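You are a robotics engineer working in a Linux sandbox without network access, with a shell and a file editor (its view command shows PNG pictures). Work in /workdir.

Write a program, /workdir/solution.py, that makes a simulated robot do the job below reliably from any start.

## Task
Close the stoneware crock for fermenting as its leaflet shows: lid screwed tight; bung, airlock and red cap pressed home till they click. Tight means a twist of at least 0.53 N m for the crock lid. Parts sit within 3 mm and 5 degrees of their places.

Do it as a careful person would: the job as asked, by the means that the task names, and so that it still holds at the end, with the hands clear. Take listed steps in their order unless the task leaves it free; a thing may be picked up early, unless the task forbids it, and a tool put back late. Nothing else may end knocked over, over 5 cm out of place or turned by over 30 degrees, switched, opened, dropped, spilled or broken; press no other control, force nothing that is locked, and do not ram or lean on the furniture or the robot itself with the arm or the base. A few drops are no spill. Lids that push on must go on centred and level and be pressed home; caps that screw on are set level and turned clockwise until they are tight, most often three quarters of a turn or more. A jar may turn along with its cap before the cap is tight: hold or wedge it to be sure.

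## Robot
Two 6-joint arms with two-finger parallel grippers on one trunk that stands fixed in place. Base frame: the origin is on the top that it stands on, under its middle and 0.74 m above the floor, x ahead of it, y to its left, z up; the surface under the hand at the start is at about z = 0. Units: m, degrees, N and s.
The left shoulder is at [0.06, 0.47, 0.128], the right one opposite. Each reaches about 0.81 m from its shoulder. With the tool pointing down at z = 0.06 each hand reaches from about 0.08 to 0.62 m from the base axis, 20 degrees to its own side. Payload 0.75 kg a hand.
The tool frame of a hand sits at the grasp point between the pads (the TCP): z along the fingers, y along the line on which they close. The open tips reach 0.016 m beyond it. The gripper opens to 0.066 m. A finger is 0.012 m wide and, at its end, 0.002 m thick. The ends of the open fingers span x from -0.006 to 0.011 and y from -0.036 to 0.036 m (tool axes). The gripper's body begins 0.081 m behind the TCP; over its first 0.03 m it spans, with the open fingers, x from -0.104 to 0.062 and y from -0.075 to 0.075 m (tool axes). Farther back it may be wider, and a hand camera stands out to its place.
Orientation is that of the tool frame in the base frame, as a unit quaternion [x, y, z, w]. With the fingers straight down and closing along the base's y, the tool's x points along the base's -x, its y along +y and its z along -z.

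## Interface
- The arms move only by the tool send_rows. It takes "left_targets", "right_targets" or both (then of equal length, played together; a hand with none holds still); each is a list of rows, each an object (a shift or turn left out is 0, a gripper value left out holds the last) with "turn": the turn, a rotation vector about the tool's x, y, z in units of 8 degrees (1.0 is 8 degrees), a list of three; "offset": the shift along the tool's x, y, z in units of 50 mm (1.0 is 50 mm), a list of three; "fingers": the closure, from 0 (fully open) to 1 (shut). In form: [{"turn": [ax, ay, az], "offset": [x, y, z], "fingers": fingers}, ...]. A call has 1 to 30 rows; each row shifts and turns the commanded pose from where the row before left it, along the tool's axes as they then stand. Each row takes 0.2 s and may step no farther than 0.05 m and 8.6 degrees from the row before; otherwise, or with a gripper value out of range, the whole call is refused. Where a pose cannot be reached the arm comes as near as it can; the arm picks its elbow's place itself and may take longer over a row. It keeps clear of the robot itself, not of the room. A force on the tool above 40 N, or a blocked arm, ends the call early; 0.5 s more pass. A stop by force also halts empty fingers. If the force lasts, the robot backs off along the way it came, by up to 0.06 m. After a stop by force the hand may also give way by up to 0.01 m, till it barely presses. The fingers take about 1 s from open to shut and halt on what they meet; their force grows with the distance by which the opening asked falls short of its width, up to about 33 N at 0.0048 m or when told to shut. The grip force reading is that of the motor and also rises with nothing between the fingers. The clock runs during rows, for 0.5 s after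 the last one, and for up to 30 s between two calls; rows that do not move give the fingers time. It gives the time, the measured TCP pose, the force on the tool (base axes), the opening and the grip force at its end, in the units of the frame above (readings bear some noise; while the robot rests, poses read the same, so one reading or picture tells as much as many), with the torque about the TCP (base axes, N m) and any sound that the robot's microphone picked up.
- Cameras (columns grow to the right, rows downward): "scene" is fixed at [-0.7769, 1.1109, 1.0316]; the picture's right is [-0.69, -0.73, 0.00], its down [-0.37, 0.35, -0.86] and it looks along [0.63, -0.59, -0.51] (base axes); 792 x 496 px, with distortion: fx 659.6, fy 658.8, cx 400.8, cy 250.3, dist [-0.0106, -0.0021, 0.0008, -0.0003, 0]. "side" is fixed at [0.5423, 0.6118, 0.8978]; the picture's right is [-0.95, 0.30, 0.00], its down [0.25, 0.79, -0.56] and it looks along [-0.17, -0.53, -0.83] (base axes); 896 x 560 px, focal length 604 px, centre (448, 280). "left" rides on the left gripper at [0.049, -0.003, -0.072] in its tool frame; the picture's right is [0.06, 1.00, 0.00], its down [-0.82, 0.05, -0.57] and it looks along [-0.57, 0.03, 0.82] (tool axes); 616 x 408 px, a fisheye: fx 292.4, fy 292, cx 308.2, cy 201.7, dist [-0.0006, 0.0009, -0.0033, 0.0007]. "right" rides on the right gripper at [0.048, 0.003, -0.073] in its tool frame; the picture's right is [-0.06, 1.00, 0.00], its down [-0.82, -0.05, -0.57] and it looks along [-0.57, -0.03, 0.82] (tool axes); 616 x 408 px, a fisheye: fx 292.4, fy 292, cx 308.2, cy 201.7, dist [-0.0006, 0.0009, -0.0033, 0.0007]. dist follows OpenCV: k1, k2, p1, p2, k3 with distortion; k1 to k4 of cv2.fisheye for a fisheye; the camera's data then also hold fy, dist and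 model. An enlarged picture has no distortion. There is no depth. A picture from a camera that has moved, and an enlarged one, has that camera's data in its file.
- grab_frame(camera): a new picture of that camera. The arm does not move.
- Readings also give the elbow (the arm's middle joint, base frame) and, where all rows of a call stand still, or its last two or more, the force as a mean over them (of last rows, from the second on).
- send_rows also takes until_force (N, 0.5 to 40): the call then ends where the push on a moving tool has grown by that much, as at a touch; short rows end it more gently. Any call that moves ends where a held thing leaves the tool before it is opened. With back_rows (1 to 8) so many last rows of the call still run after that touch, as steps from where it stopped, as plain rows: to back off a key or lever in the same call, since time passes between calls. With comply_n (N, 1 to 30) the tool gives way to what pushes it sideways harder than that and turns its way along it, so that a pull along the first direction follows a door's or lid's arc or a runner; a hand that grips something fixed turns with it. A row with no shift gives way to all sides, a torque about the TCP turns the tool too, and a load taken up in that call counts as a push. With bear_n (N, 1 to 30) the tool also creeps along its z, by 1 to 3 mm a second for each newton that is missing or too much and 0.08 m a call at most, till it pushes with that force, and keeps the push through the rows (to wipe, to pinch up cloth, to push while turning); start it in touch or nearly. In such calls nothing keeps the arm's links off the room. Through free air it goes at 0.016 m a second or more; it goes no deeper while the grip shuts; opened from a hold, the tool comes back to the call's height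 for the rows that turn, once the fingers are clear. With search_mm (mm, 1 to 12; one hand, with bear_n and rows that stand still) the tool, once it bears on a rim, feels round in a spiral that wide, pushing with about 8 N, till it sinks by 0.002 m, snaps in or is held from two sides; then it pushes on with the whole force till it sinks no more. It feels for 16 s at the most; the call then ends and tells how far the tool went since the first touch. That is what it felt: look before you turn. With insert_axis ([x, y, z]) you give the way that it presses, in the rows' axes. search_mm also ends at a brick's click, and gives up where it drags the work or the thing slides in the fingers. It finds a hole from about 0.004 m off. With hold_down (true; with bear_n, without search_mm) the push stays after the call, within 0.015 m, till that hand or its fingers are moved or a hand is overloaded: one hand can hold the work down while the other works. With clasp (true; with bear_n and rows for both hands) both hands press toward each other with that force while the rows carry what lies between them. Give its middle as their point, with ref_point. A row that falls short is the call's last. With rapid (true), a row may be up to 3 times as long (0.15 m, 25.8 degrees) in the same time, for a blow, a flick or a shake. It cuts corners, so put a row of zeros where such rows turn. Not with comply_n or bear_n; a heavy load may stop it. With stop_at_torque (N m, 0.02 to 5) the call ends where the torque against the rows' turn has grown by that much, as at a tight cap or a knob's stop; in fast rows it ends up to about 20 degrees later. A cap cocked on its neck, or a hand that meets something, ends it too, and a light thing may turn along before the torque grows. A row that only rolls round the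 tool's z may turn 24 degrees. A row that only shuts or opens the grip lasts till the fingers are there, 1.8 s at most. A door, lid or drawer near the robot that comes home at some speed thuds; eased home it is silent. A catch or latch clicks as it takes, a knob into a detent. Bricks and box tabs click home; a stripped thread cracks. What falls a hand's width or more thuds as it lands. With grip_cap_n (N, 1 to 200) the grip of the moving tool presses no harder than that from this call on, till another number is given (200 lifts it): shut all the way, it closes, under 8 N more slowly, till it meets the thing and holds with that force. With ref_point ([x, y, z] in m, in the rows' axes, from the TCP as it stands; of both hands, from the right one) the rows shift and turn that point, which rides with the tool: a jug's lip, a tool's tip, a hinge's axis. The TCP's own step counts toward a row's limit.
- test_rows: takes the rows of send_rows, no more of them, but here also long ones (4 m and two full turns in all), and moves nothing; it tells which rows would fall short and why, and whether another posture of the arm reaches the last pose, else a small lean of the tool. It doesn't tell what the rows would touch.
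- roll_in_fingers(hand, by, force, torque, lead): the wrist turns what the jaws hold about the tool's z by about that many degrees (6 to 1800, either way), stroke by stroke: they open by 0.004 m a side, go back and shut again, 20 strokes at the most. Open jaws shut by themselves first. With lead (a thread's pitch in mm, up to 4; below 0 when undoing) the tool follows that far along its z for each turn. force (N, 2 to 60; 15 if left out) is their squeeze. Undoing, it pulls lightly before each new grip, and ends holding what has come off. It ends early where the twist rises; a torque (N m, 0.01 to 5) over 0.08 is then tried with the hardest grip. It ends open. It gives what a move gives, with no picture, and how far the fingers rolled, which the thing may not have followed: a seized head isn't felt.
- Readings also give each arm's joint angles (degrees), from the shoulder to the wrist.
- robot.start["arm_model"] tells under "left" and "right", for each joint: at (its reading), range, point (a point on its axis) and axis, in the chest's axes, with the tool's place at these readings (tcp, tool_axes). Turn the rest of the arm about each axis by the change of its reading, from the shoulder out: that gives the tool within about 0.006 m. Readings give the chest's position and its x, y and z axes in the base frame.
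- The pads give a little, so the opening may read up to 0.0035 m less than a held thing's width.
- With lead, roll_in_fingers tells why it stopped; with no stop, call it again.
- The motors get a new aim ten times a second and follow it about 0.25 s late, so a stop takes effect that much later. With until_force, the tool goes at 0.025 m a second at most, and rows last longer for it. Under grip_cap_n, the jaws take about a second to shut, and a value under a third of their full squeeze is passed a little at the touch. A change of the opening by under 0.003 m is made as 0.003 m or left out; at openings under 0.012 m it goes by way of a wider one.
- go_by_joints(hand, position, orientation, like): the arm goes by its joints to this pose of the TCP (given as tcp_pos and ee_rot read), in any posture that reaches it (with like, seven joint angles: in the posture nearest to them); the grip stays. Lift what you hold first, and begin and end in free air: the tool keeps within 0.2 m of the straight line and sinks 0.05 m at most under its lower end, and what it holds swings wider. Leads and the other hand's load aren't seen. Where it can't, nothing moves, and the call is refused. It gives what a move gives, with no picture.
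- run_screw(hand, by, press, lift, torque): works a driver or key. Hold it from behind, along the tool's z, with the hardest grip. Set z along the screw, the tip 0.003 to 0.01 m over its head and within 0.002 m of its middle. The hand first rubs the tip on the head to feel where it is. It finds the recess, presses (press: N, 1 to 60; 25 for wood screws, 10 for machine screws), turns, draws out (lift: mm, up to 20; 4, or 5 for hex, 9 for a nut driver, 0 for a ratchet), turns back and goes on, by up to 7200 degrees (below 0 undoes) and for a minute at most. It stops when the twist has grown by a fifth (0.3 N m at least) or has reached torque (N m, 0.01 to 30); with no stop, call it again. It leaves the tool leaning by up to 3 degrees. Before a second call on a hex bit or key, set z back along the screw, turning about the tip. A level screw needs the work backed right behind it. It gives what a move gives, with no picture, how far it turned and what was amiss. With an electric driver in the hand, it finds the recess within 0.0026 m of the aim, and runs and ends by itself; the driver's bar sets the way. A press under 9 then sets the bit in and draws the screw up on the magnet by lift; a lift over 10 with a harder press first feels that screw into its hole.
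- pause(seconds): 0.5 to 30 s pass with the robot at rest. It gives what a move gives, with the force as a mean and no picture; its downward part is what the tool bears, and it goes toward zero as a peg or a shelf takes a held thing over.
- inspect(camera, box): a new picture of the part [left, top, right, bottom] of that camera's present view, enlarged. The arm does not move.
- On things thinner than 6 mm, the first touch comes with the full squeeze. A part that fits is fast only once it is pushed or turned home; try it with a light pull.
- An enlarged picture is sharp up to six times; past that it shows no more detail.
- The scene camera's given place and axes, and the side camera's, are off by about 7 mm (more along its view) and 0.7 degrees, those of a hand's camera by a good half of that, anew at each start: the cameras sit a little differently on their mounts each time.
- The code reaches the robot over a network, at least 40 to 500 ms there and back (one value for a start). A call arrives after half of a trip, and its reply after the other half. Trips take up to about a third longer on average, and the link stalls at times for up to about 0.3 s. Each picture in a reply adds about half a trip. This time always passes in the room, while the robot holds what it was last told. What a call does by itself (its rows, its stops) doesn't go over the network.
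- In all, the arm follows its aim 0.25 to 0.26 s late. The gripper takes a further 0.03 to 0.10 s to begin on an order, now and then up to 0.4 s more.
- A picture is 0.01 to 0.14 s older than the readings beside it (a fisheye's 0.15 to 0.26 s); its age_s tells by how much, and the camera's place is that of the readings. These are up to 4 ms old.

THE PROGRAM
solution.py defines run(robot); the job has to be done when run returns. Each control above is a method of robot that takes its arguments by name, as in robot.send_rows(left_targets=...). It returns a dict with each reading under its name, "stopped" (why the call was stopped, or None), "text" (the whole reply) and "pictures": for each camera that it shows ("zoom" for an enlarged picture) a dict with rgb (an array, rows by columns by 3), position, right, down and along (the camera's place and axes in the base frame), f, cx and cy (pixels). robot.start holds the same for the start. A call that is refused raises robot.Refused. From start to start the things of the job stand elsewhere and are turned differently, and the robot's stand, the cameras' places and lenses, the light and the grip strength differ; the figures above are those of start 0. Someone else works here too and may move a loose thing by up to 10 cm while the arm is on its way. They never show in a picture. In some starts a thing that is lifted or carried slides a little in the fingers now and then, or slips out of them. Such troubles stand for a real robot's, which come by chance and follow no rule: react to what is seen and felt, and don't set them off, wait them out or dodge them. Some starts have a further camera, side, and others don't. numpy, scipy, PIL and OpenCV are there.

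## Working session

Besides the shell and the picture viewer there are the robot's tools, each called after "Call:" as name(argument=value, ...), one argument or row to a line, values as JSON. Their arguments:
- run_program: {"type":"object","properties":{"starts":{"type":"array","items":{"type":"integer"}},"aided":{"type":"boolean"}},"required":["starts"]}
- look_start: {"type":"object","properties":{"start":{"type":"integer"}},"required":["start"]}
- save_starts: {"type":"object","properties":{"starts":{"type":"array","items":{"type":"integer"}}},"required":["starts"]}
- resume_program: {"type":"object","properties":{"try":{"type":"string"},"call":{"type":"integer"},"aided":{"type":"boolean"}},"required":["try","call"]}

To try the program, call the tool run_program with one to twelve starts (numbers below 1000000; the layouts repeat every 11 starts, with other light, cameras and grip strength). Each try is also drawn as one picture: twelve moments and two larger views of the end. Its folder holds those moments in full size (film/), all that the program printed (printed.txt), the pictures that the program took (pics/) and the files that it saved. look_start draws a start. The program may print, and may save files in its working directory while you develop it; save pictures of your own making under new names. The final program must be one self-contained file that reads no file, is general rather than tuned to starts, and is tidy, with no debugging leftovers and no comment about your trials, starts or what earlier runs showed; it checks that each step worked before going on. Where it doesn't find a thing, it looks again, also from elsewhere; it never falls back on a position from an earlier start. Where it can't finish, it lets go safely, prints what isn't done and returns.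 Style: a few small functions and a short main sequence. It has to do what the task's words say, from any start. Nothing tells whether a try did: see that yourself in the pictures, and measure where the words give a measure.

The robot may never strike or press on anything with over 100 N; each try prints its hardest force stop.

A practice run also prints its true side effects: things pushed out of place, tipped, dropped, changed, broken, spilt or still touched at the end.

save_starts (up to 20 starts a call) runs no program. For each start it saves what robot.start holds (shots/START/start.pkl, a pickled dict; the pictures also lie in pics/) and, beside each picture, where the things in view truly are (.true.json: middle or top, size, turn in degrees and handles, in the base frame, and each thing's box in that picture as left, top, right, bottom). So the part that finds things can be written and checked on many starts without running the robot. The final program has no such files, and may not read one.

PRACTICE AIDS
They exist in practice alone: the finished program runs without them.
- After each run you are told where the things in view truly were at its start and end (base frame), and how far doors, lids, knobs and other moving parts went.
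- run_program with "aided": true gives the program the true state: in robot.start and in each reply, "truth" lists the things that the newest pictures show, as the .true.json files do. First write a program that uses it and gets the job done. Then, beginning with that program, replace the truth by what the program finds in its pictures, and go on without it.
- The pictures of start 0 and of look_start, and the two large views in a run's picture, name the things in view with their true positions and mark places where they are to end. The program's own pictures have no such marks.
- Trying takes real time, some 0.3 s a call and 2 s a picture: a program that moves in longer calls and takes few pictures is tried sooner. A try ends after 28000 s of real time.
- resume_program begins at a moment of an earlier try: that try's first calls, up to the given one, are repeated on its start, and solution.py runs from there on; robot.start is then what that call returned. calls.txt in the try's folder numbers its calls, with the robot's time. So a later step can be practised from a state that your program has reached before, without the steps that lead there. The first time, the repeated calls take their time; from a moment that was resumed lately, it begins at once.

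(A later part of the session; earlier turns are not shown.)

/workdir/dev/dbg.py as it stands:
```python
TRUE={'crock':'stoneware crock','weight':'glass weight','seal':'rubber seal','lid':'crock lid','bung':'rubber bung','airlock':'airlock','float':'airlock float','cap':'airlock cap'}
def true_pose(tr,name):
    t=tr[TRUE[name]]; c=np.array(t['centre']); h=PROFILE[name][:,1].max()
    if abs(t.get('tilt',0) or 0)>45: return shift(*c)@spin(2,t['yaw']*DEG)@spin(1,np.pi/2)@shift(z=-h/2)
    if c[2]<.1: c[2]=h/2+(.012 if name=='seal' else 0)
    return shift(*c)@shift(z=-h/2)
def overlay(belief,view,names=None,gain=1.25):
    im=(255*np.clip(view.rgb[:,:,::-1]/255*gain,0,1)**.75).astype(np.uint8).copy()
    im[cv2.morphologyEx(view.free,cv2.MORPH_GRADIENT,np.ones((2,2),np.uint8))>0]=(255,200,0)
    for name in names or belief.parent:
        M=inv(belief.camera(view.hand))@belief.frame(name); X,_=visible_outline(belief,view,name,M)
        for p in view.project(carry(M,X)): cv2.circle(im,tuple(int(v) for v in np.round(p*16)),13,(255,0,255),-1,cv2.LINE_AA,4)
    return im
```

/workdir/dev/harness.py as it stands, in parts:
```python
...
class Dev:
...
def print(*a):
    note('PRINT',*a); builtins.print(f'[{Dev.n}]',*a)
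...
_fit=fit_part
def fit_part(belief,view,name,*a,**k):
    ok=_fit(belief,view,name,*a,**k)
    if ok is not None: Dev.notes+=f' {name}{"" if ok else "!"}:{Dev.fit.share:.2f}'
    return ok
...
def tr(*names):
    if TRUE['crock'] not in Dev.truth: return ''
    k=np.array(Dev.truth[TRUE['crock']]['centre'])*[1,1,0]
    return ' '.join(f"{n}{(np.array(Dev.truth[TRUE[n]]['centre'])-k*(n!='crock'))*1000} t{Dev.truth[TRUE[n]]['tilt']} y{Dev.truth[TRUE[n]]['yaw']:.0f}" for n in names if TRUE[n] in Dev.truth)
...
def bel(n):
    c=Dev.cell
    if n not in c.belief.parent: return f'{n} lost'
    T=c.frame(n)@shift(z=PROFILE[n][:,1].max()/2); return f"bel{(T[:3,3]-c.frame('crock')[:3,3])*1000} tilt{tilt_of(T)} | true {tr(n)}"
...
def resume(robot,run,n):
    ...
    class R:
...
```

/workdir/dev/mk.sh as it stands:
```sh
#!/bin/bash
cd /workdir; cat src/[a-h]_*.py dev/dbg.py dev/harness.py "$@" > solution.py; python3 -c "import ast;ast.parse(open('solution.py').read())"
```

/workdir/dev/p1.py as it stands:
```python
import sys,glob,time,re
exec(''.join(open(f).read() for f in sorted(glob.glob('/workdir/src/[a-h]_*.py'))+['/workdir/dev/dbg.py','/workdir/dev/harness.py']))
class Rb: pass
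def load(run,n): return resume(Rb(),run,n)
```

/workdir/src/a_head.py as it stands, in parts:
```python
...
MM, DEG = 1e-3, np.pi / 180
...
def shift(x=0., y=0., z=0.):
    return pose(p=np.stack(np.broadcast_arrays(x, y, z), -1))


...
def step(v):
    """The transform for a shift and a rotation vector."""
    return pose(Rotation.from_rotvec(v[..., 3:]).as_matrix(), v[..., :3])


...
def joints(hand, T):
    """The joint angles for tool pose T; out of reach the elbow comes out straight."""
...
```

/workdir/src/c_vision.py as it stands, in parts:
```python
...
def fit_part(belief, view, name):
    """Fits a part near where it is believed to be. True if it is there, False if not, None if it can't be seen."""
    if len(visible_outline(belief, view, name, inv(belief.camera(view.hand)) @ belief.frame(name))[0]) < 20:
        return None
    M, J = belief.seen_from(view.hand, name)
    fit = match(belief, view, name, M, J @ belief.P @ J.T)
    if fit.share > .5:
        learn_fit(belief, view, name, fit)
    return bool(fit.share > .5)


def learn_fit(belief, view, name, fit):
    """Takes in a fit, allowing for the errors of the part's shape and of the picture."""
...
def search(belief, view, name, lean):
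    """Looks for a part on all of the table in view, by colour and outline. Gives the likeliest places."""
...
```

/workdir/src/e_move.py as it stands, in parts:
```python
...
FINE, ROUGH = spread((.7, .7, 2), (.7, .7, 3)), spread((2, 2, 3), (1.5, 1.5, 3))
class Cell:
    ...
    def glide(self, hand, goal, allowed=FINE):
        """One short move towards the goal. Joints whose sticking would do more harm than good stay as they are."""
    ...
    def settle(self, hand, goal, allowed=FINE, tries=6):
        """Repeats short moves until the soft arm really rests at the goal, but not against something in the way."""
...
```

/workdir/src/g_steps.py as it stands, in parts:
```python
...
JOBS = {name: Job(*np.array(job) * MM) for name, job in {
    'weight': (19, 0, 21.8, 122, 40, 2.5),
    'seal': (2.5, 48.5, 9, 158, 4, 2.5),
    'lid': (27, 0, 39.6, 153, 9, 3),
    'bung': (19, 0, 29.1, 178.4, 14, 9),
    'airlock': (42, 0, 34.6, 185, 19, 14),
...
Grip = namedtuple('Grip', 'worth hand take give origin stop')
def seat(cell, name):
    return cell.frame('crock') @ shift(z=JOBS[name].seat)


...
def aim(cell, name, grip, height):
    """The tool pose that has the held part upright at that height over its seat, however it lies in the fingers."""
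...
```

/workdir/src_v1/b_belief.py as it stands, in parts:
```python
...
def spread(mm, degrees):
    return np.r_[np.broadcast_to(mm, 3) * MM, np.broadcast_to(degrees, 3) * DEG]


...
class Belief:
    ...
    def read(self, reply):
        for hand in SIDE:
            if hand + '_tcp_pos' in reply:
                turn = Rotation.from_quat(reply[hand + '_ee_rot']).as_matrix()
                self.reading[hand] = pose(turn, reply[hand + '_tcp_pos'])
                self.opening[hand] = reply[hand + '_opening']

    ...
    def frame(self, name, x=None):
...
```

View /workdir/pics/m.png

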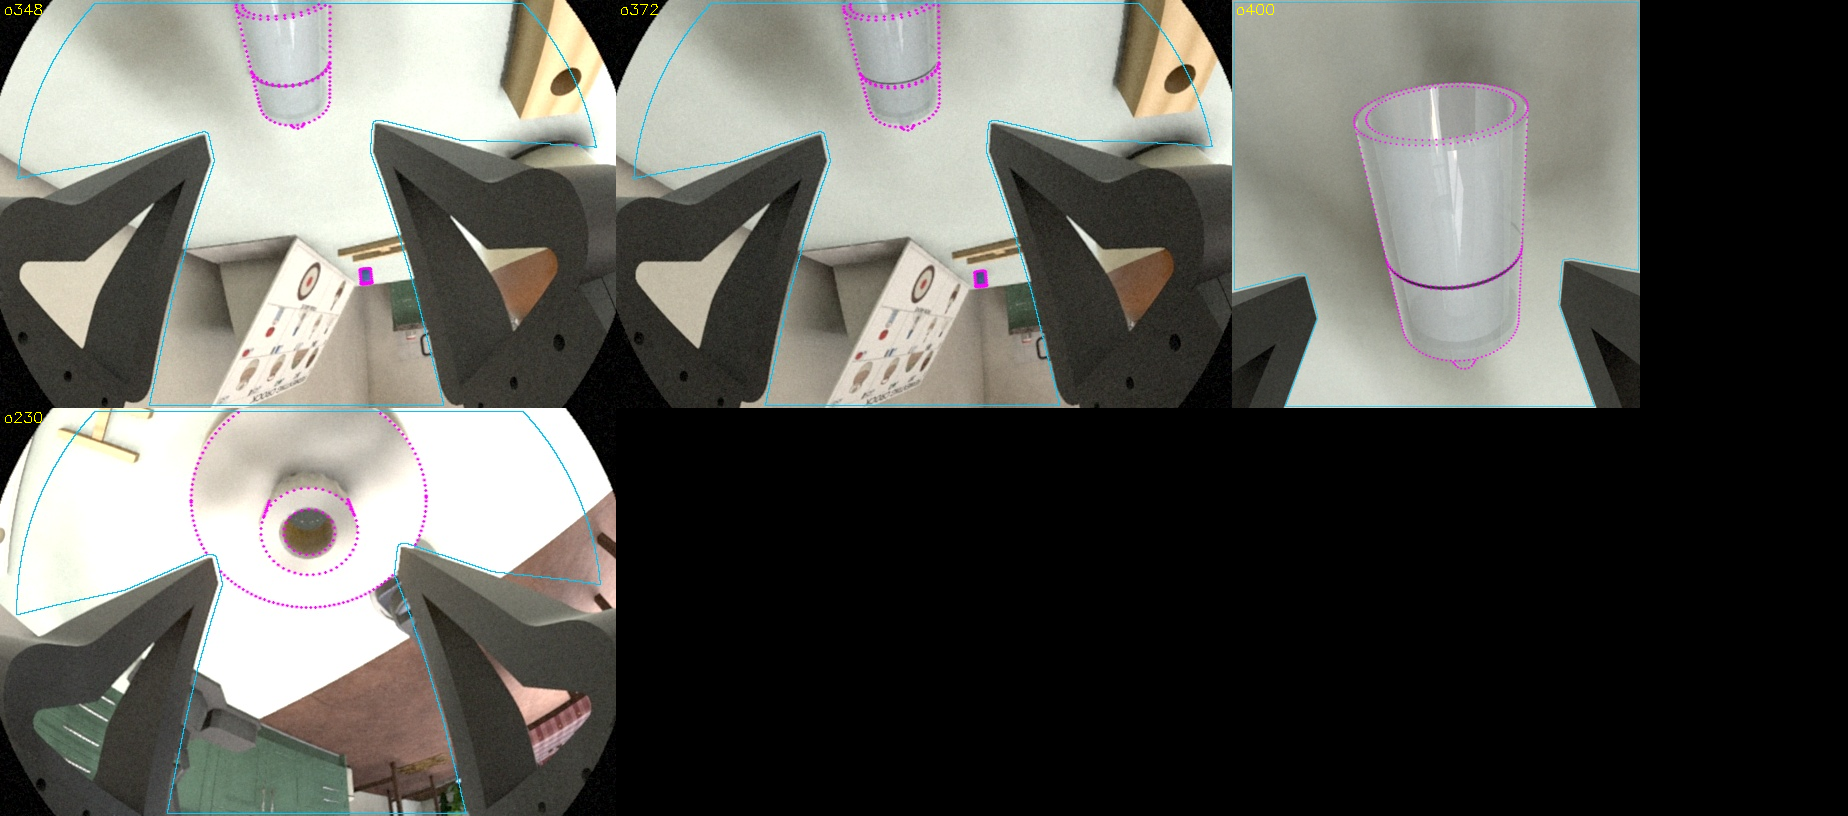

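```bash
cd /workdir && grep -h "grasp seal\|take bel.*true seal\|align.*true seal" runs/0{28,29,34}*/notes.txt | sed 's/ \+/ /g' | awk '/grasp/{g=$0; sub(/.*miss/,"",g); sub(/ F\[.* op/," op",g)} /take/{t=$0; sub(/.*true seal/,"",t); sub(/ y.* op/," op",t)} /align/{a=$0; sub(/.*true seal/,"",a); sub(/ y.* op/," op",a); print g,"|",t,"|",a}' | head -34; grep -n "grasp seal" runs/034_start49/notes.txt; grep -c "left the tool" runs/0{25,28,29,34}*/notes.txt | grep -v ":0"; grep -h "left the tool" runs/0{25,28,29,34}*/notes.txt | grep -v PRINT | cut -c1-50
```

```text
[-0.7 -1. 1. 0.2 0.3 0.4] op7.8 g31.9 | [ 22. 174. 60.] t1 op7.8 g32.0 | [ 0. 0. 170.] t0 op7.8 g32.2
[-0.7 -0. 0.2 0.4 -0.1 -0.1] op7.6 g33.4 | [ 78. 196. 59.] t0 op7.7 g33.4 | [ 0. 0. 174.] t1 op7.6 g33.0
[-0.2 -1. 0.9 0. -0.1 -0.2] op8.4 g33.0 | [ 78. 253. 62.] t1 op8.4 g32.8 | [ 1. -1. 170.] t1 op8.0 g32.7
[ 1.3 -1.5 2.3 -0.2 0.2 -0.6] op8.3 g31.2 | [207. 116. 59.] t1 op8.3 g30.9 | [ 1. 0. 171.] t0 op8.3 g31.0
[-0.1 0.1 0.5 0.1 0.2 -0.6] op7.5 g28.3 | [139. 260. 60.] t1 op7.3 g28.0 | [ 1. 1. 171.] t1 op7.3 g28.3
[ 0.3 0.4 0.9 0.2 0.2 -0.4] op8.4 g32.7 | [ 14. 206. 59.] t1 op8.4 g33.3 | [ 0. 0. 173.] t1 op8.0 g32.6
[-0.4 -0.2 0.4 0.2 0.1 0.5] op7.0 g33.1 | [-107. 334. 62.] t1 op7.0 g33.3 | [ 1. -1. 172.] t1 op7.0 g33.0
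[-0.6 0.5 0.3 0.3 0.2 -0.8] op7.8 g32.7 | [ 21. 172. 60.] t1 op7.8 g32.5 | [ 1. 0. 170.] t0 op7.8 g32.9
[ 0.4 0.4 1.8 -0.2 -0.2 0.2] op8.1 g28.0 | [ 75. 196. 61.] t0 op8.1 g27.6 | [ 0. 0. 170.] t0 op8.1 g27.9
[ 0.1 -0.7 1.5 -0.3 0. -0. ] op8.3 g33.2 | [ 78. 253. 62.] t0 op8.3 g33.3 | [ 1. 0. 171.] t0 op8.3 g33.3
[ 0. -1.2 1.3 -0.8 -0.2 -0.3] op8.3 g32.8 | [207. 117. 58.] t1 op8.3 g33.0 | [ 1. 0. 173.] t1 op8.3 g33.6
[ 0.9 0.3 0.1 0.2 -0.4 -0.4] op7.7 g32.3 | [ 53. 209. 58.] t5 op7.5 g33.4 | [ 0. 0. 173.] t0 op7.0 g32.4
[-1. -0.1 -1. -0.7 0.1 -0.2] op7.9 g33.5 | [112. 178. 61.] t0 op7.9 g33.0 | [ 0. -1. 173.] t1 op7.9 g32.9
[-0. -0. 1.2 -0.3 0.1 0.1] op7.0 g33.0 | [ 73. 177. 60.] t1 op7.0 g33.6 | [ 1. 0. 170.] t1 op7.0 g33.2
[ 0.3 0.3 -0.1 0.2 0. -0.1] op8.4 g33.0 | [185. 175. 57.] t1 op8.3 g33.1 | [ 1. -1. 172.] t1 op8.3 g33.2
[-1. 0.6 -1.8 1. 1. 0.2] op7.4 g33.0 | [144. 254. 64.] t1 op7.4 g32.9 | [ 1. -1. 170.] t0 op7.4 g33.0
[ 0.1 -0.2 -0.3 -0.1 -0.1 0.6] op7.8 g33.3 | [ 14. 208. 58.] t2 op7.6 g33.0 | [ -1. 0. 173.] t0 op7.6 g33.0
[ 0.3 0.5 0. 0.2 -0.1 0.5] op6.8 g32.8 | [-109. 335. 62.] t1 op6.8 g32.7 | [ 0. -2. 171.] t1 op6.8 g33.6
[-0.9 -1.1 1.6 -0.2 -0.1 0.1] op7.9 g33.2 | [ 22. 175. 60.] t1 op7.9 g33.8 | [ 0. 0. 171.] t0 op7.9 g32.9
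[-0.1 -0.3 1.1 0.2 0.1 0.1] op7.9 g33.2 | [ 76. 195. 61.] t1 op7.9 g33.1 | [ 0. -1. 169.] t0 op7.9 g33.0
[ 1.1 -0.3 0.8 0.1 -0.2 -0.1] op8.4 g33.0 | [ 77. 253. 63.] t0 op8.3 g32.3 | [ 1. 1. 172.] t1 op8.3 g32.9
[ 0.3 -1.4 2.4 -0.4 -0.2 -0. ] op8.3 g32.3 | [206. 116. 61.] t1 op8.3 g32.7 | [ 0. 0. 171.] t1 op7.7 g32.7
[-0.3 0.3 -0.6 -0.1 0.1 -0.6] op7.0 g32.9 | [ 48. 210. 65.] t4 op7.0 g33.3 | [ 1. -1. 171.] t1 op7.0 g32.4
[ 0.1 -0.4 2.2 -0.1 0.1 -0. ] op8.1 g33.0 | [109. 180. 61.] t1 op8.1 g33.2 | [ 0. -1. 172.] t0 op8.1 g32.9
[ 0.4 -1.2 1.5 -0.1 -0.1 0.5] op7.0 g33.0 | [ 73. 178. 60.] t1 op7.0 g33.3 | [ 0. 0. 172.] t0 op7.0 g32.9
[ 0.9 -0.3 1.9 -0.2 -0.1 0.1] op8.3 g32.5 | [184. 175. 59.] t1 op8.3 g33.0 | [ 2. 0. 172.] t1 op8.3 g32.5
[-0.2 0.1 -0.2 -0.6 -0.7 0.2] op7.0 g33.1 | [139. 260. 61.] t1 op7.0 g33.0 | [ 1. 0. 172.] t0 op7.0 g33.5
[ 0.4 -0.1 0.1 -0.3 -0.2 0.1] op7.0 g32.6 | [-158. 70. 66.] t17 op7.0 g33.2 | [ 0. 0. 170.] t1 op7.0 g33.3
[0.8 0.3 0.3 0.3 0.1 0.5] op6.8 g32.9 | [-109. 334. 61.] t1 op6.8 g32.8 | [ 1. -1. 172.] t1 op6.8 g33.4
[ 0.4 -0.6 2.1 -0.3 -0.6 0.1] op8.0 g32.8 | [ 20. 174. 61.] t0 op8.0 g33.4 | [ 1. 0. 172.] t1 op8.0 g33.3
52:[130] grasp seal miss[ 1.  -0.5  1.3 -0.5 -0.3 -0.6] F[-0.7  0.7  2.7] M[3. 5. 3.] op8.4 g32.5
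65:[158] grasp seal miss[ 0.4 -0.1  0.1 -0.3 -0.2  0.1] F[-2.   6.5  0.1] M[-20.  -4.  -2.] op7.0 g32.6
runs/025_start16/notes.txt:2
runs/025_start17/notes.txt:2
runs/029_start33/notes.txt:2
runs/029_start34/notes.txt:4
runs/029_start37/notes.txt:2
runs/034_start41/notes.txt:2
runs/034_start46/notes.txt:2
runs/034_start49/notes.txt:4
[165] stopped: stopped in row 4 (right hand): the 
[58] stopped: stopped in row 5 (right hand): the h
[57] stopped: stopped in row 6 (left hand): the he
[58] stopped: stopped in row 5 (left hand): the he
[195] stopped: stopped in row 5 (right hand): the 
[344] stopped: stopped in row 7 (right hand): the 
[159] stopped: stopped in row 6 (right hand): the 
[56] stopped: stopped in row 6 (left hand): the he
[134] stopped: stopped in row 14 (left hand): the 
[200] stopped: stopped in row 5 (right hand): the 
```

```bash
cd /workdir && python3 - <<'EOF'
import re,glob
# shares of the part being grasped at the looks inside grasp, and whether it had truly moved
for f in sorted(glob.glob('runs/0[23]*/notes.txt')):
    if f[5:8] not in('025','028','029','034'): continue
    L=open(f).read().split('\n')
    for i,l in enumerate(L):
        m=re.search(r'the (\w+) is not where',l)
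        if m: print(f[5:16],m[1],re.search(m[1]+r'!:([\d.]+)',L[i-1])[1],'zoom' in L[i-1],'moved' if any('MOVED '+m[1] in x for x in L[i-5:i]) else '')
EOF
```

```text
025_start12 float 0.09 True moved
025_start13 airlock 0.48 False 
025_start16 weight 0.16 False moved
028_start18 lid 0.08 False moved
028_start20 lid 0.10 False moved
028_start21 weight 0.07 False moved
029_start29 lid 0.03 False moved
029_start34 lid 0.08 False moved
029_start35 float 0.01 False moved
029_start36 airlock 0.08 False moved
029_start37 weight 0.12 False moved
029_start37 lid 0.49 True 
034_start43 lid 0.49 False 
034_start47 lid 0.11 False moved
034_start47 airlock 0.49 False 
034_start47 airlock 0.49 False 
034_start47 airlock 0.43 False 
034_start47 airlock 0.45 False 
034_start49 weight 0.05 False moved
034_start51 cap 0.08 True moved
```

```bash
cd /workdir && python3 - <<'EOF'
import pickle,glob,numpy as np,re
for d in sorted(glob.glob('runs/034_*')):
    log=pickle.load(open(d+'/log.pkl','rb')); N=open(d+'/notes.txt').read()
    a=int(re.findall(r'\[(\d+)\] lower .*true float',N)[-1]); T={}; out=[]
    for i,(c,kw,r) in enumerate(log):
        T.update({x['name']:x for x in r.get('truth',[])})
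        if i>=a:
            f=T['airlock float']; o=np.round((np.array(f['centre'])-T['airlock']['centre'])*1000).astype(int).tolist()+[f['tilt']]
            if not out or out[-1][1]!=o: out.append((i-a,o))
    print(d[-2:],' '.join(f'{i}:{o}'.replace(' ','') for i,o in out))
EOF
```

```text
40 0:[0,0,40,2] 1:[0,1,6,0]
41 0:[0,0,39,1] 1:[1,-1,6,0]
42 0:[0,0,38,1] 1:[0,1,6,0]
43 0:[0,-1,39,3] 1:[1,-2,6,0] 41:[0,-2,6,0] 42:[1,-2,6,0]
44 0:[0,1,40,1] 1:[-2,2,6,0]
45 0:[0,0,39,1] 1:[0,-1,6,0]
46 0:[1,0,38,3] 1:[2,-2,6,0]
47 0:[0,-1,39,2] 1:[1,-2,6,0]
48 0:[1,1,38,1] 1:[2,1,6,0]
49 0:[0,0,38,1] 1:[-1,1,6,0]
50 0:[0,0,37,0] 1:[-1,0,6,0]
51 0:[0,0,38,1] 1:[0,0,6,0]
```

```bash
cd /workdir && for s in 40 43 45 50; do grep -n -A3 "let_go airlock" runs/034_start$s/notes.txt | cut -c1-110 | head -4; done; ls runs/034_start40/pics | wc -l
```

```text
161:[382] let_go airlock[  0.   0. 222.] t0 y49 crock[370.  22.  81.] t0 y-89 F[ 3.7  2.8 -1. ] M[-16.  15.  1
162-[384]    look left zoom  lid:0.76 bung:0.66 airlock:0.68
163-[385]    look right zoom  lid:0.89 bung:0.91 airlock:0.68
164-[390]    search float 0 left wide 0.88 share 0.92 at [250.5 180.5  15.2] axis [-0.  0.  1.] off [-0.5  0.5
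165:[381] let_go airlock[  0.   0. 222.] t0 y-130 crock[184.  -8.  81.] t0 y-86 F[ 0.8  0.5 -4.7] M[ 8. 10. 10
166-[383]    look left zoom  cap:0.95 lid:0.69 bung:0.56 airlock:0.65
167-[384]    look right zoom  lid!:0.48 airlock:0.56
168-[389]    search float 0 left wide 0.89 share 0.94 at [179.2 212.8  15.6] axis [-0.  0.  1.] off [0.2 0.8 0
153:[349] let_go airlock[  0.   0. 222.] t0 y-90 crock[272.  29.  81.] t0 y16 F[ 0.3 -0.2 -5.2] M[ 19.  -8. -1
154-[351]    look left zoom  lid:0.79 bung:0.61 airlock:0.69
155-[352]    look right zoom  lid:0.70 bung:0.53 airlock:0.55
156-[357]    search float 0 left wide 0.91 share 0.97 at [138.  201.6  12.9] axis [ 0. -0.  1.] off [ 7.   1.6
176:[413] let_go airlock[  0.   0. 222.] t0 y-80 crock[451. -82.  81.] t0 y-120 F[-0.9 -1.4 -4.3] M[ 14. -10. 
177-[415]    look left zoom  lid:0.73 bung:0.81 airlock:0.60
178-[416]    look right zoom  lid:0.64 bung!:0.43 airlock:0.71
179-[422]    search float 0 right wide 0.76 share 0.82 at [153.1 -15.6  14.3] axis [ 0. -0.  1.] off [-0.9  0.
226
```

```bash
cd /workdir/dev && python3 mont.py 4 450 450 ../runs/034_start40/o38{4,5}.jpg ../runs/034_start43/o38{3,4}.jpg ../runs/034_start45/o35{1,2}.jpg ../runs/034_start50/o41{5,6}.jpg
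```

```text
(no output)
```

View /workdir/pics/m.png

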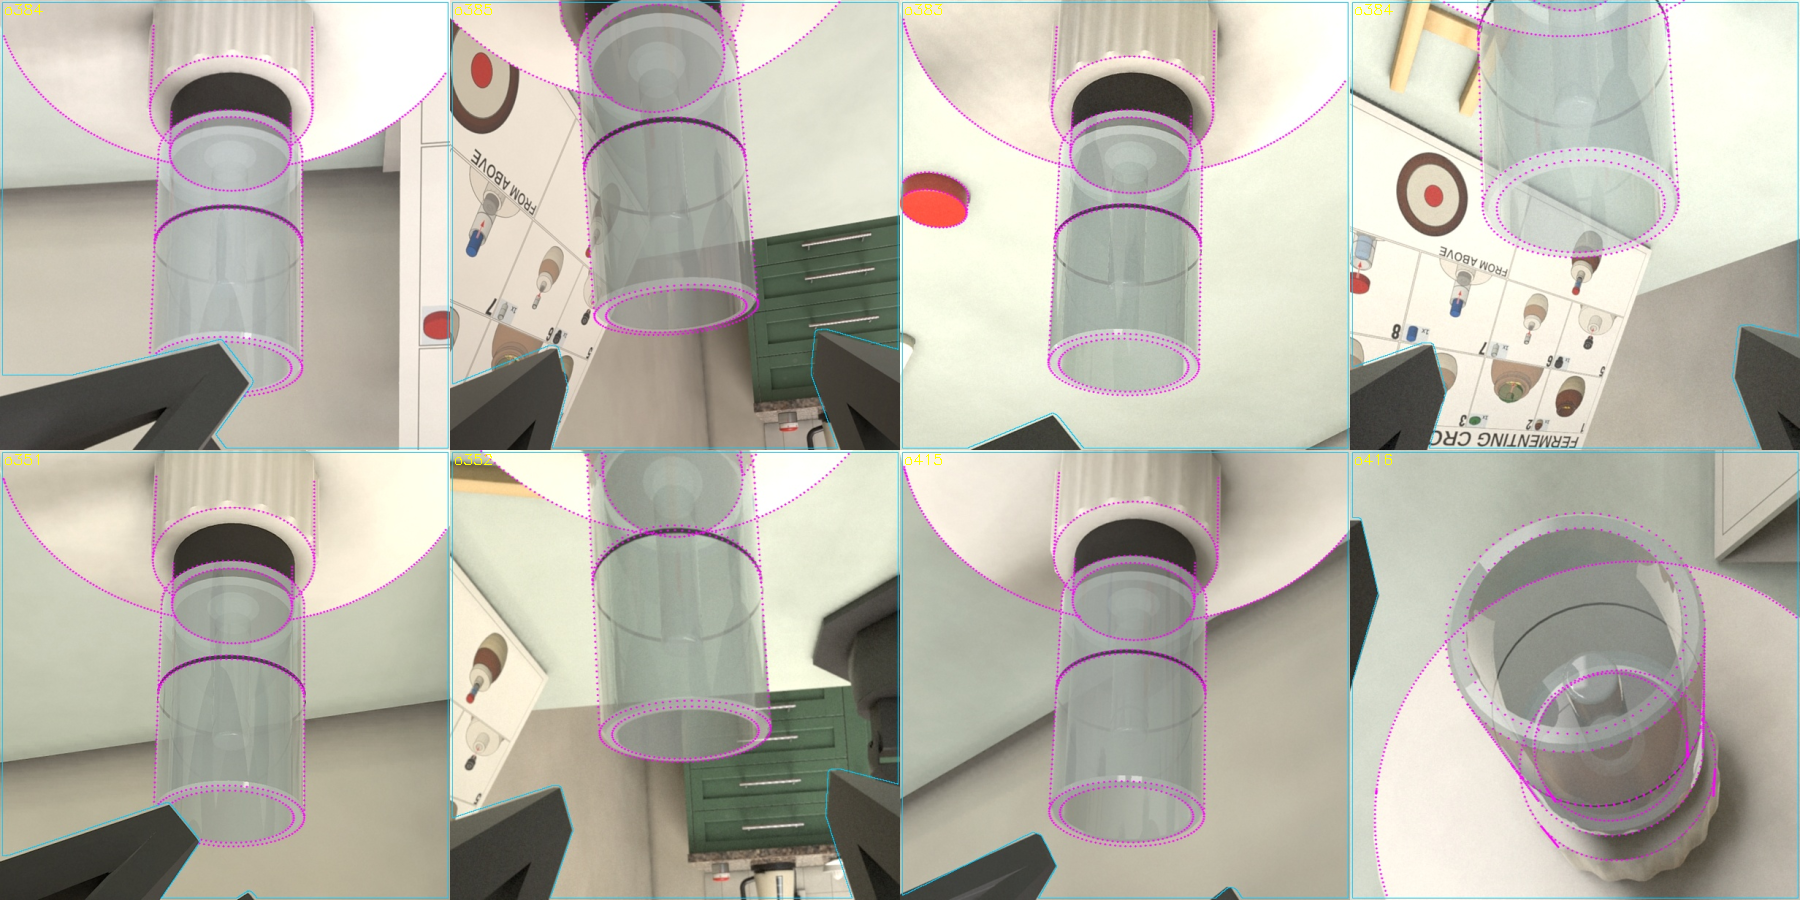

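```bash
cd /workdir && cat > /tmp/f.py <<'EOF'
import pickle,glob,numpy as np,re,sys
from scipy.spatial.transform import Rotation as R
np.set_printoptions(precision=1,suppress=True,floatmode='fixed',sign=' ')
for d in sorted(g for p in sys.argv[1:] for g in glob.glob(f'runs/{p}_*')):
    log=pickle.load(open(d+'/log.pkl','rb')); N=open(d+'/notes.txt').read()
    m=re.findall(r'\[(\d+)\] lower bel\[(.*?)\] tilt\[(.*?)\] \| true float',N)
    if not m: continue
    a=int(m[-1][0]); bel=np.array(m[-1][1].split(),float); tl=np.array(m[-1][2].split(),float); T={}; o=[]
    hand,tilt=re.findall(r'===== float (\w+) tilt (\S+)',N)[-1]
    for i,(c,kw,r) in enumerate(log[:a+4]):
        T.update({x['name']:x for x in r.get('truth',[])})
        if i in(a,a+3): o.append((np.array(T['airlock float']['centre'])-T['airlock']['centre'])*1000); 
        if i==a: Rm=R.from_quat(r[hand+'_ee_rot']).as_matrix(); tt=T['airlock float']['tilt']; p0=np.array(r[hand+'_tcp_pos'])
        if i==a+1: p1=np.array(r[hand+'_tcp_pos'])
    y=Rm[:2,1]/np.linalg.norm(Rm[:2,1]); B=np.array([[y[1],-y[0]],y])
    s=re.findall(r'seated \w+ bel\[(.*?)\].*true float',N); s=np.array(s[-1].split(),float) if s else np.zeros(3)
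    print(d[5:],hand[0],f'{tilt:>3}','bel',B@bel[:2],'btilt',B@tl,tt,'true0',B@o[0][:2],f'z{o[0][2]:.0f}','end',B@o[1][:2],'seen',B@s[:2],'arm',B@(p1-p0)[:2]*1000)
EOF
python3 /tmp/f.py 028 029 034
```

```text
028_start18 r  40 bel [ 0.5  0.1] btilt [ 2.3 -0.4] 3 true0 [-0.9 -0.5] z35 end [ 0.0  0.0] seen [ 0.5 -0.7] arm [ 0.3  0.5]
028_start19 l  15 bel [-0.4 -0.2] btilt [-0.5  0.2] 0 true0 [-0.5 -0.8] z33 end [ 0.3 -1.4] seen [ 0.5 -0.9] arm [ 0.4 -0.7]
028_start20 l  15 bel [ 0.3  0.1] btilt [ 0.9 -0.0] 1 true0 [-0.6  1.3] z33 end [-0.9  0.4] seen [ 0.5 -0.1] arm [-0.1  0.6]
028_start21 l  15 bel [-1.0  0.0] btilt [ 0.4  0.4] 1 true0 [-1.0  0.2] z33 end [-0.7  1.2] seen [-2.6  3.1] arm [-0.1  0.1]
028_start26 l  30 bel [ 0.4  0.6] btilt [ 0.8 -0.1] 1 true0 [ 0.4  0.9] z33 end [ 0.0  0.0] seen [ 0.1  0.3] arm [-0.2 -0.0]
028_start27 r  40 bel [ 1.2 -0.7] btilt [ 2.0  0.2] 2 true0 [ 2.1 -0.8] z33 end [ 2.1 -0.8] seen [ 2.1 -1.1] arm [ 0.0 -0.5]
029_start28 r  30 bel [ 0.1  0.6] btilt [-0.4  0.2] 1 true0 [-0.9  2.0] z35 end [-1.5  1.3] seen [-0.1 -1.4] arm [-0.1 -0.9]
029_start29 l  30 bel [ 1.4  1.1] btilt [ 2.1  0.5] 1 true0 [ 1.3  0.4] z34 end [ 1.8 -0.9] seen [ 0.9 -0.9] arm [-1.3 -0.4]
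029_start30 l  15 bel [-1.1 -0.8] btilt [ 0.3  0.3] 1 true0 [ 0.3 -1.4] z33 end [ 0.3 -1.4] seen [-1.5 -1.3] arm [-0.1  0.1]
029_start31 l  15 bel [-0.5 -0.5] btilt [ 0.4 -0.5] 1 true0 [ 0.0  0.0] z35 end [ 0.0  0.0] seen [-0.4 -0.6] arm [-0.5  0.0]
029_start32 l  15 bel [ 0.3  1.5] btilt [-0.0 -0.5] 1 true0 [ 0.5  1.9] z35 end [-0.7  1.2] seen [-2.0  4.2] arm [-0.3  0.2]
029_start33 r  35 bel [ 2.3 -0.8] btilt [ 2.5 -0.4] 2 true0 [ 2.0 -1.0] z36 end [ 2.8 -0.4] seen [ 2.8 -1.1] arm [ 0.1  0.7]
029_start34 l  15 bel [ 0.2 -0.3] btilt [-0.1 -0.7] 1 true0 [-0.5 -0.9] z33 end [-0.5 -0.9] seen [ 0.0 -1.3] arm [-0.2 -0.3]
029_start35 l  15 bel [-0.1  0.5] btilt [ 0.2  0.5] 1 true0 [ 0.5  0.9] z32 end [ 1.0  1.7] seen [ 0.7  1.2] arm [-0.1  0.2]
029_start36 l  20 bel [-1.4  1.9] btilt [ 0.1  0.5] 1 true0 [ 0.0  0.0] z31 end [-0.6  1.3] seen [-1.0  2.7] arm [-1.2 -0.1]
029_start37 l  30 bel [-0.1 -0.8] btilt [ 0.8  0.1] 1 true0 [ 0.6 -1.3] z32 end [ 1.5 -1.7] seen [ 2.0 -1.1] arm [ 0.9  0.1]
029_start38 r  40 bel [-0.3  1.0] btilt [ 0.9  0.1] 1 true0 [ 0.0  0.0] z30 end [-0.8 -0.7] seen [-0.7 -0.2] arm [-0.2  0.4]
029_start39 r  30 bel [-0.3 -0.4] btilt [ 0.6 -0.4] 1 true0 [-0.1  1.4] z33 end [-0.1  1.4] seen [ 0.0 -3.0] arm [-0.4 -0.3]
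034_start40 r  40 bel [-0.2  0.1] btilt [ 2.4 -0.6] 2 true0 [ 0.0  0.0] z40 end [ 0.9  0.4] seen [ 0.3 -0.3] arm [ 0.2  0.1]
034_start41 l  15 bel [-0.9 -0.0] btilt [ 0.4  0.6] 1 true0 [ 0.0  0.0] z39 end [ 1.4  0.3] seen [ 0.6  0.1] arm [ 1.7 -0.5]
034_start42 l  15 bel [-0.8 -0.7] btilt [ 0.0  0.4] 1 true0 [ 0.0  0.0] z38 end [-0.9  0.3] seen [-1.6 -0.5] arm [-0.4  0.0]
034_start43 l  15 bel [ 1.1  0.5] btilt [ 2.6  0.1] 3 true0 [ 1.0 -0.2] z39 end [ 2.2  0.5] seen [ 3.0  0.3] arm [ 0.5  0.4]
034_start44 r  35 bel [ 1.6  0.5] btilt [-0.1 -0.7] 1 true0 [ 0.8  0.6] z40 end [ 0.4  2.8] seen [ 0.8  2.1] arm [-0.5  1.4]
034_start45 l  15 bel [ 0.1  0.3] btilt [ 0.9 -0.2] 1 true0 [ 0.0  0.0] z39 end [ 0.9 -0.5] seen [ 0.4 -0.3] arm [ 0.3  0.2]
034_start46 l  15 bel [ 0.8  0.2] btilt [ 2.2  0.0] 3 true0 [ 0.5  0.8] z38 end [ 2.8  0.6] seen [ 3.9 -0.1] arm [-0.1 -0.0]
034_start47 l  20 bel [ 0.6  3.1] btilt [ 1.2  1.3] 2 true0 [ 0.9 -0.3] z39 end [ 2.2  0.3] seen [ 1.9  2.8] arm [ 0.0  0.0]
034_start48 l  30 bel [ 0.5  2.0] btilt [ 0.1  0.5] 1 true0 [-0.6  1.3] z38 end [-0.3  2.2] seen [-0.5  3.1] arm [-0.1  0.1]
034_start49 r  40 bel [ 0.5  1.0] btilt [-0.3  0.2] 1 true0 [ 0.0  0.0] z38 end [ 0.1  1.4] seen [-0.1  1.9] arm [-0.1  0.0]
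034_start50 r  30 bel [-0.4 -0.4] btilt [ 0.4 -1.3] 0 true0 [ 0.0  0.0] z37 end [-0.7  0.7] seen [-1.0 -2.4] arm [-1.3  0.3]
034_start51 r  40 bel [ 0.8 -0.1] btilt [ 0.4 -0.4] 1 true0 [ 0.0  0.0] z38 end [ 0.0  0.0] seen [ 0.1 -0.2] arm [-0.4 -0.8]
```

```bash
cd /workdir && cat > /tmp/g.py <<'EOF'
exec(open('/workdir/dev/p1.py').read())
np.set_printoptions(precision=2)
for run in sys.argv[1:]:
    N=open(f'/workdir/runs/{run}/notes.txt').read(); a=int(re.findall(r'\[(\d+)\] align .*true float',N)[-1]); b=int(re.findall(r'\[(\d+)\] lower .*true float',N)[-1])
    hand=re.findall(r'===== float (\w+)',N)[-1]; log=pickle.load(open(f'/workdir/runs/{run}/log.pkl','rb')); builtins.print(run,hand,a,b)
    cell=load(run,a); q0=joints(hand,cell.belief.reading[hand]); builtins.print(q0/DEG)
    for n in range(a,b+1):
        c,kw,r=log[n]; T0=cell.belief.reading[hand]; cell.belief.read(r); q=joints(hand,cell.belief.reading[hand])
        F=inv(seat(cell,'float'))@cell.frame('float'); cmd=''
        if c=='send_rows':
            T=T0
            for row in kw[hand+'_targets']: T=T@step(np.r_[np.array(row.get('offset',[0,0,0]))*.05,np.array(row.get('turn',[0,0,0]))*8*DEG])
            cmd=(joints(hand,T)-q0)/DEG
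        builtins.print(n,F[:3,3]*1000,F[:2,2]/DEG,'cmd',cmd,'got',(q-q0)/DEG,'Fz',r[hand+'_wrist_force'][2] if hand+'_wrist_force' in r else ''); q0=q
EOF
python3 /tmp/g.py 034_start46 034_start43 034_start40
```

```text
034_start46 left 391 405
[-58.39  19.38  49.33  -0.83  95.88   0.54]
391 [-0.22 -0.44 52.17] [-0.23 -0.05] cmd  got [0. 0. 0. 0. 0. 0.] Fz 
392 [ 0.13  0.18 49.69] [-0.01 -0.48] cmd [ 0.    0.32  0.09  0.36  0.01 -1.02] got [-0.03  0.23  0.07  0.24  0.18 -0.7 ] Fz -2.3
393 [ 0.88 -0.42 48.19] [ 0.07 -0.61] cmd [-0.    0.    0.21 -0.   -0.69 -0.22] got [ 0.    0.28 -0.15  0.09  0.02 -0.34] Fz 3.0
394 [ 2.12 -1.78 41.97] [-0.02 -0.72] cmd [-0.   -0.    1.   -0.3  -0.61  0.54] got [ 0.   -0.05  1.32  0.07 -1.22  0.28] Fz 6.9
395 [-0.78  0.34 43.31] [ 0.55 -1.08] cmd [-0.    0.   -0.81 -0.18  0.93 -0.  ] got [ 0.02 -0.06 -0.27 -0.39  0.94  0.29] Fz -7.4
396 [ 1.99 -2.93 43.46] [ 0.05 -0.37] cmd [ 0.    0.    0.    0.36 -0.75 -0.54] got [ 0.01  0.14 -0.1   0.13 -0.91 -0.31] Fz 2.4
397 [-0.33  1.   42.12] [ 0.62 -1.29] cmd [ 0.  0. -0.  0.  1.  0.] got [-0.03 -0.09  0.23  0.09  0.94 -0.32] Fz -7.7
398 [ 1.43 -1.8  38.38] [ 0.4  -0.94] cmd [-0.    0.01  1.59  0.   -1.51  0.  ] got [ 0.02  0.06  0.72 -0.05 -1.2   0.18] Fz 5.7
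399 [ 0.64 -0.53 36.01] [ 0.65 -1.46] cmd [-0.   -0.    0.21  0.    0.53  0.  ] got [-0.04  0.06  0.29  0.09  0.22 -0.08] Fz 4.4
400 [ 0.21  0.36 37.13] [ 0.7  -1.61] cmd [ 0.  -0.  -0.7 -0.  -0.  -0.1] got [-0.01  0.01 -0.27  0.05  0.41 -0.  ] Fz -0.1
401 [ 1.55 -1.71 37.69] [ 0.52 -1.06] cmd [ 0.    0.    0.   -0.   -0.68 -0.3 ] got [ 0.02  0.05 -0.11 -0.02 -0.51 -0.5 ] Fz -5.7
402 [ 0.97 -1.06 30.62] [ 0.9  -1.79] cmd [-0.   -0.01  1.75  0.   -0.51  0.  ] got [-0.05  0.11  1.12  0.07 -0.41 -0.03] Fz 6.4
403 [ 0.95 -1.1  30.32] [ 0.92 -1.72] cmd [-0.    0.    0.    0.    0.    0.51] got [ 0.06 -0.07  0.18 -0.16 -0.16  0.39] Fz -4.0
404 [ 0.89 -0.93 30.32] [ 0.86 -1.82] cmd [0.   0.   0.   0.   0.   0.14] got [-0.05  0.02 -0.04  0.11  0.08 -0.03] Fz -6.6
405 [ 0.92 -1.   30.33] [ 0.96 -1.87] cmd [ 0.   0.   0.  -0.   0.  -0.3] got [ 0.03  0.14 -0.23 -0.06  0.19  0.02] Fz -5.9
034_start43 left 426 442
[-74.53  22.61  44.89  -1.53  99.82   1.39]
426 [-0.63 -0.77 52.62] [-0.06  0.07] cmd  got [0. 0. 0. 0. 0. 0.] Fz 
427 [-0.14 -0.29 46.97] [ 0.06 -0.73] cmd [ 0.    0.22  0.89  0.37  0.   -0.  ] got [ 0.01  0.27  0.59  0.14 -0.05 -0.17] Fz 4.1
428 [ 0.52 -0.36 46.77] [-0.18 -0.94] cmd [ 0.   -0.01 -0.88 -0.    0.13  0.66] got [ 0.    0.25 -0.39  0.12  0.29  0.7 ] Fz -0.3
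429 [ 0.01 -1.22 48.78] [-0.03 -0.66] cmd [ 0.   -0.   -0.38 -0.31  0.2  -0.75] got [-0.05  0.15 -0.62 -0.04  0.22 -0.74] Fz -0.9
430 [ 0.09 -1.67 48.68] [-0.   -0.58] cmd [0.   0.   0.   0.   0.17 0.77] got [ 0.05  0.04 -0.03 -0.14 -0.08  0.34] Fz 3.2
431 [-0.5  -0.67 43.23] [ 0.11 -1.4 ] cmd [ 0.    0.01  1.58 -0.   -0.68  0.46] got [ 0.01  0.11  0.81 -0.13 -0.07  0.91] Fz 1.8
432 [ 1.18 -0.33 43.05] [-0.16 -1.33] cmd [ 0.    0.    0.    0.37  0.   -1.06] got [-0.02 -0.2   0.38  0.49 -0.33 -0.87] Fz 1.0
433 [-0.63 -0.31 41.31] [ 0.43 -1.68] cmd [ 0.    0.    0.   -0.48  0.   -0.  ] got [ 0.05  0.3  -0.2  -0.52  0.39 -0.01] Fz -6.8
434 [ 1.1  -0.38 42.34] [-0.05 -1.57] cmd [-0.    0.   -0.85  0.34  0.    0.43] got [-0.03 -0.04 -0.12  0.48 -0.08  0.  ] Fz -6.1
435 [ 0.17 -2.59 35.64] [ 0.2  -1.79] cmd [-0.   -0.01  1.56 -0.46 -0.65 -0.  ] got [-0.07  0.17  1.06 -0.2  -0.94 -0.01] Fz 5.5
436 [-0.23 -0.49 39.83] [ 0.11 -1.88] cmd [-0.    0.01 -0.93  0.3   0.97  0.  ] got [-0.03 -0.08 -0.74  0.08  0.88  0.14] Fz -8.7
437 [ 0.08 -1.79 34.73] [ 0.19 -1.95] cmd [-0.    0.01  1.06 -0.   -0.79  0.25] got [ 0.03 -0.06  1.12 -0.07 -0.97  0.04] Fz 5.7
438 [-0.22 -0.26 36.72] [ 0.22 -2.12] cmd [ 0.    0.01 -1.06  0.08  0.86 -0.57] got [-0.   -0.03 -0.38  0.03  0.58 -0.08] Fz -7.5
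439 [ 0.25 -1.7  33.43] [ 0.22 -2.12] cmd [-0.    0.01  1.59  0.   -1.23  0.56] got [ 0.01  0.09  0.53 -0.   -0.61  0.03] Fz 1.6
440 [-0.02 -1.   32.71] [ 0.34 -2.27] cmd [-0.   -0.    0.37 -0.   -0.1   0.11] got [ 0.07 -0.06  0.22 -0.18  0.03  0.35] Fz -4.4
441 [-0.04 -0.71 31.01] [ 0.36 -2.43] cmd [-0.   -0.    0.27 -0.   -0.21  0.18] got [-0.   -0.06  0.42  0.03 -0.2   0.01] Fz 6.1
442 [-0.04 -0.71 30.91] [ 0.36 -2.43] cmd [ 0.    0.   -0.    0.   -0.11  0.  ] got [ 0.   -0.01  0.04  0.   -0.03  0.  ] Fz -1.4
034_start40 right 419 432
[57.37 21.59 53.4   0.76 67.7  -7.41]
419 [ 0.58  0.17 53.68] [-0.55  0.68] cmd  got [0. 0. 0. 0. 0. 0.] Fz 
420 [ 1.13 -0.38 48.81] [-0.05  0.88] cmd [-0.    0.01  1.38 -0.38 -0.71  1.06] got [-0.02  0.04  0.72 -0.21 -0.36  0.82] Fz 4.6
421 [ 0.75  0.31 42.69] [0.41 1.03] cmd [ 0.   -0.    1.05 -0.   -0.62  0.26] got [-0.05  0.1   0.89  0.33 -0.61 -0.03] Fz 5.6
422 [-0.16 -1.51 38.48] [0.64 2.08] cmd [-0.   -0.    0.   -0.    0.55 -1.08] got [-0.01  0.29 -0.06  0.02  0.82 -0.62] Fz -7.7
423 [ 1.81 -0.51 45.26] [-0.27  1.62] cmd [-0.   -0.01 -1.12 -0.   -0.   -0.27] got [ 0.    0.02 -1.   -0.26  0.11 -0.43] Fz 0.3
424 [ 0.76  1.28 41.78] [0.35 1.26] cmd [ 0.    0.    0.97  0.38 -0.53  0.94] got [ 0.06  0.03  0.63  0.27 -0.67  0.73] Fz 6.1
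425 [ 0.58  0.31 37.32] [0.64 1.69] cmd [-0.   -0.    0.76 -0.46 -0.17 -0.  ] got [-0.03  0.02  0.62 -0.01 -0.12  0.02] Fz 5.0
426 [ 2.95 -1.31 35.44] [0.29 2.01] cmd [ 0.   -0.    0.11 -0.17 -0.   -0.  ] got [-0.02 -0.07  0.43 -0.73 -0.31  0.38] Fz 3.3
427 [ 0.27  0.43 35.42] [0.63 1.82] cmd [ 0.   -0.    0.    0.85  0.   -0.86] got [-0.    0.07 -0.11  0.92  0.11 -0.8 ] Fz 4.0
428 [ 0.27  0.43 35.22] [0.63 1.82] cmd [ 0.    0.    0.   -0.47  0.    0.51] got [ 0.   -0.01  0.06  0.   -0.05 -0.  ] Fz -1.3
429 [ 1.13  0.45 31.4 ] [0.75 1.92] cmd [ 0.   -0.    0.79 -0.28 -0.56  0.2 ] got [-0.03  0.05  0.6  -0.12 -0.52  0.24] Fz 5.6
430 [ 2.86 -0.49 28.63] [0.08 2.45] cmd [ 0.   -0.    0.15 -0.   -0.   -0.79] got [ 0.05 -0.01  0.5  -0.61 -0.39 -0.42] Fz 5.4
431 [ 0.38 -0.89 29.04] [0.98 2.31] cmd [-0.    0.   -0.99  0.6   0.88  0.74] got [-0.02 -0.06 -0.12  0.49  0.53  0.59] Fz -7.5
432 [-0.28 -0.92 32.75] [0.82 2.41] cmd [ 0.   -0.   -0.27  0.   -0.   -0.75] got [ 0.01  0.12 -0.91  0.16  0.81 -0.53] Fz -3.6
```

```bash
cd /workdir && python3 - <<'EOF'
def sub(path, old, new):
    s=open(path).read(); assert s.count(old)==1,(path,old,s.count(old)); open(path,'w').write(s.replace(old,new))
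sub('src/c_vision.py','''    """Fits a part near where it is believed to be. True if it is there, False if not, None if it can't be seen."""''','''    """Fits a part near where it is believed to be. True if it is there, False if not, None if that is unclear."""''')
sub('src/c_vision.py','''        learn_fit(belief, view, name, fit)
    return bool(fit.share > .5)
''','''        learn_fit(belief, view, name, fit)
        return True
    return None if fit.share > .33 else False
''')
sub('dev/harness.py','''    ok=_fit(belief,view,name,*a,**k)
    if ok is not None: Dev.notes+=''','''    Dev.fit=None; ok=_fit(belief,view,name,*a,**k)
    if Dev.fit is not None: Dev.notes+=''')
EOF
cat > dev/e20.py <<'EOF'
RUN,CALL='034_start46',391
def main(robot):
    cell=resume(robot,RUN,CALL); name='float'; h=cell.belief.parent[name]; job=JOBS[name]
    grip=Grip(0,h,None,inv(seat(cell,name))@shift(z=-.053)@cell.frame(h),None,None)
    for rep in range(5):
      for var,(al,n,last) in enumerate(((spread((.7,.7,1.5),(1,1,3)),4,4),(spread((.7,.7,2.5),(.7,.7,6)),3,9),(spread((.8,.8,3),(.8,.8,10)),2,9))):
        n0=Dev.n
        for height in np.linspace(job.entry + 3 * MM, job.led, 2 + int((job.entry - job.led) / (6 * MM))):
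            cell.settle(h,aim(cell,name,grip,height),al,n if height>job.led+1e-6 else last)
        F=inv(seat(cell,name))@cell.frame(name); builtins.print(var,Dev.n-n0,F[:3,3]*1000,F[:2,2]/DEG,tr('float'))
        cell.settle(h,aim(cell,name,grip,.042),FINE,1); cell.settle(h,aim(cell,name,grip,.053),FINE,2); cell.glide(h,aim(cell,name,grip,.075)); cell.settle(h,aim(cell,name,grip,.053))
EOF
dev/mk.sh dev/e20.py
```

```text
(no output)
```

Call:
resume_program(
  try="034_start46",
  call=391,
  aided=true,
)

```text
start 46: the program ran to its end; ended at 866 s after 131 calls; force stops 0; side effects: fc float is still touched; picture: runs/035_start46/film.png
truly, at the start (base frame, m): stoneware crock middle [0.316, 0.052, 0.081], turned -101.0 degrees; glass weight middle [0.133, -0.003, 0.017], turned -94.0 degrees; rubber seal middle [0.392, 0.226, 0.015], turned -95.0 degrees; airlock float middle [0.269, 0.236, 0.015], turned 114.0 degrees; crock lid middle [0.492, -0.2, 0.022], turned 113.0 degrees; rubber bung middle [0.203, -0.095, 0.013], turned -107.0 degrees; airlock middle [0.378, -0.389, 0.017], turned -93.0 degrees; airlock cap middle [0.19, -0.307, 0.006], turned 90.0 degrees; airlock holder middle [0.25, -0.18, 0.013], turned -90.0 degrees; seal rest middle [0.392, 0.226, 0.006], turned -95.0 degrees; light switch rocker middle [0.683, 0.15, 0.453], turned to 7.0 degrees (shut -7.0, open 7.0)
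truly, at the end (base frame, m): stoneware crock middle [0.316, 0.052, 0.081], turned -101.0 degrees; glass weight middle [0.316, 0.054, 0.139], turned -92.0 degrees; rubber seal middle [0.317, 0.053, 0.161], turned -108.0 degrees; airlock float middle [0.315, 0.053, 0.282], turned 130.0 degrees; crock lid middle [0.316, 0.052, 0.17], turned 152.0 degrees; rubber bung middle [0.316, 0.052, 0.191], turned -88.0 degrees; airlock middle [0.316, 0.052, 0.222], turned -141.0 degrees; airlock cap middle [0.19, -0.307, 0.006], turned 90.0 degrees; seal rest middle [0.388, 0.229, 0.006], turned -97.0 degrees; airlock holder middle [0.25, -0.18, 0.013], turned -90.0 degrees; light switch rocker middle [0.683, 0.15, 0.453], turned to 7.0 degrees (shut -7.0, open 7.0); fermenting crock leaflet middle [0.578, 0.346, 0.133], turned -90.0 degrees
truly, parts that move: light switch rocker turns from -7 (shut) to 7 (open) degrees: 7 at the start, 7 to 7 on the way, 7 at the end
0 11 [ 0.   0.2 30.8] [ 0.2 -0.6] float[  0.   1. 261.] t1 y134
1 0 [ 0.2 -1.8 49.7] [ 0.3 -0.6] float[  0.  -1. 279.] t1 y134
2 1 [-0.  -0.6 50. ] [ 0.  -0.1] float[  0.   0. 280.] t1 y134
0 0 [ 2.1 -0.7 48. ] [ 0.1 -0.9] float[  2.   0. 278.] t1 y134
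1 9 [-0.1 -0.4 30.9] [-0.  0.] float[  0.   0. 261.] t0 y134
2 0 [ 2.1 -1.8 48.3] [-0.2 -0.7] float[  2.  -1. 278.] t1 y130
0 0 [ 0.4 -1.1 52.9] [-0.4  0.7] float[  0.   0. 282.] t0 y131
1 7 [-0.3 -0.  29.8] [ 0.  -0.2] float[ -1.   1. 259.] t1 y131
2 0 [ 0.2  0.4 53. ] [-0.1 -0.2] float[  0.   1. 282.] t1 y130
0 1 [ 0.  -0.  50.4] [-0.  -0.2] float[  0.   1. 280.] t1 y130
1 12 [-0.  -0.4 31.6] [-0.2  0.1] float[  0.   1. 261.] t0 y130
2 0 [ 2.2 -1.  46.7] [ 0.2 -1.2] float[  2.  -1. 276.] t1 y130
0 1 [ 1.4 -0.6 49.2] [-0.1 -0.2] float[  1.   0. 279.] t0 y130
1 6 [ 0.3 -0.  30.3] [ 0.1 -0.4] float[  0.   1. 260.] t0 y130
2 0 [ 0.9  0.1 52.9] [-0.5  0.1] float[  1.   1. 282.] t0 y130
```

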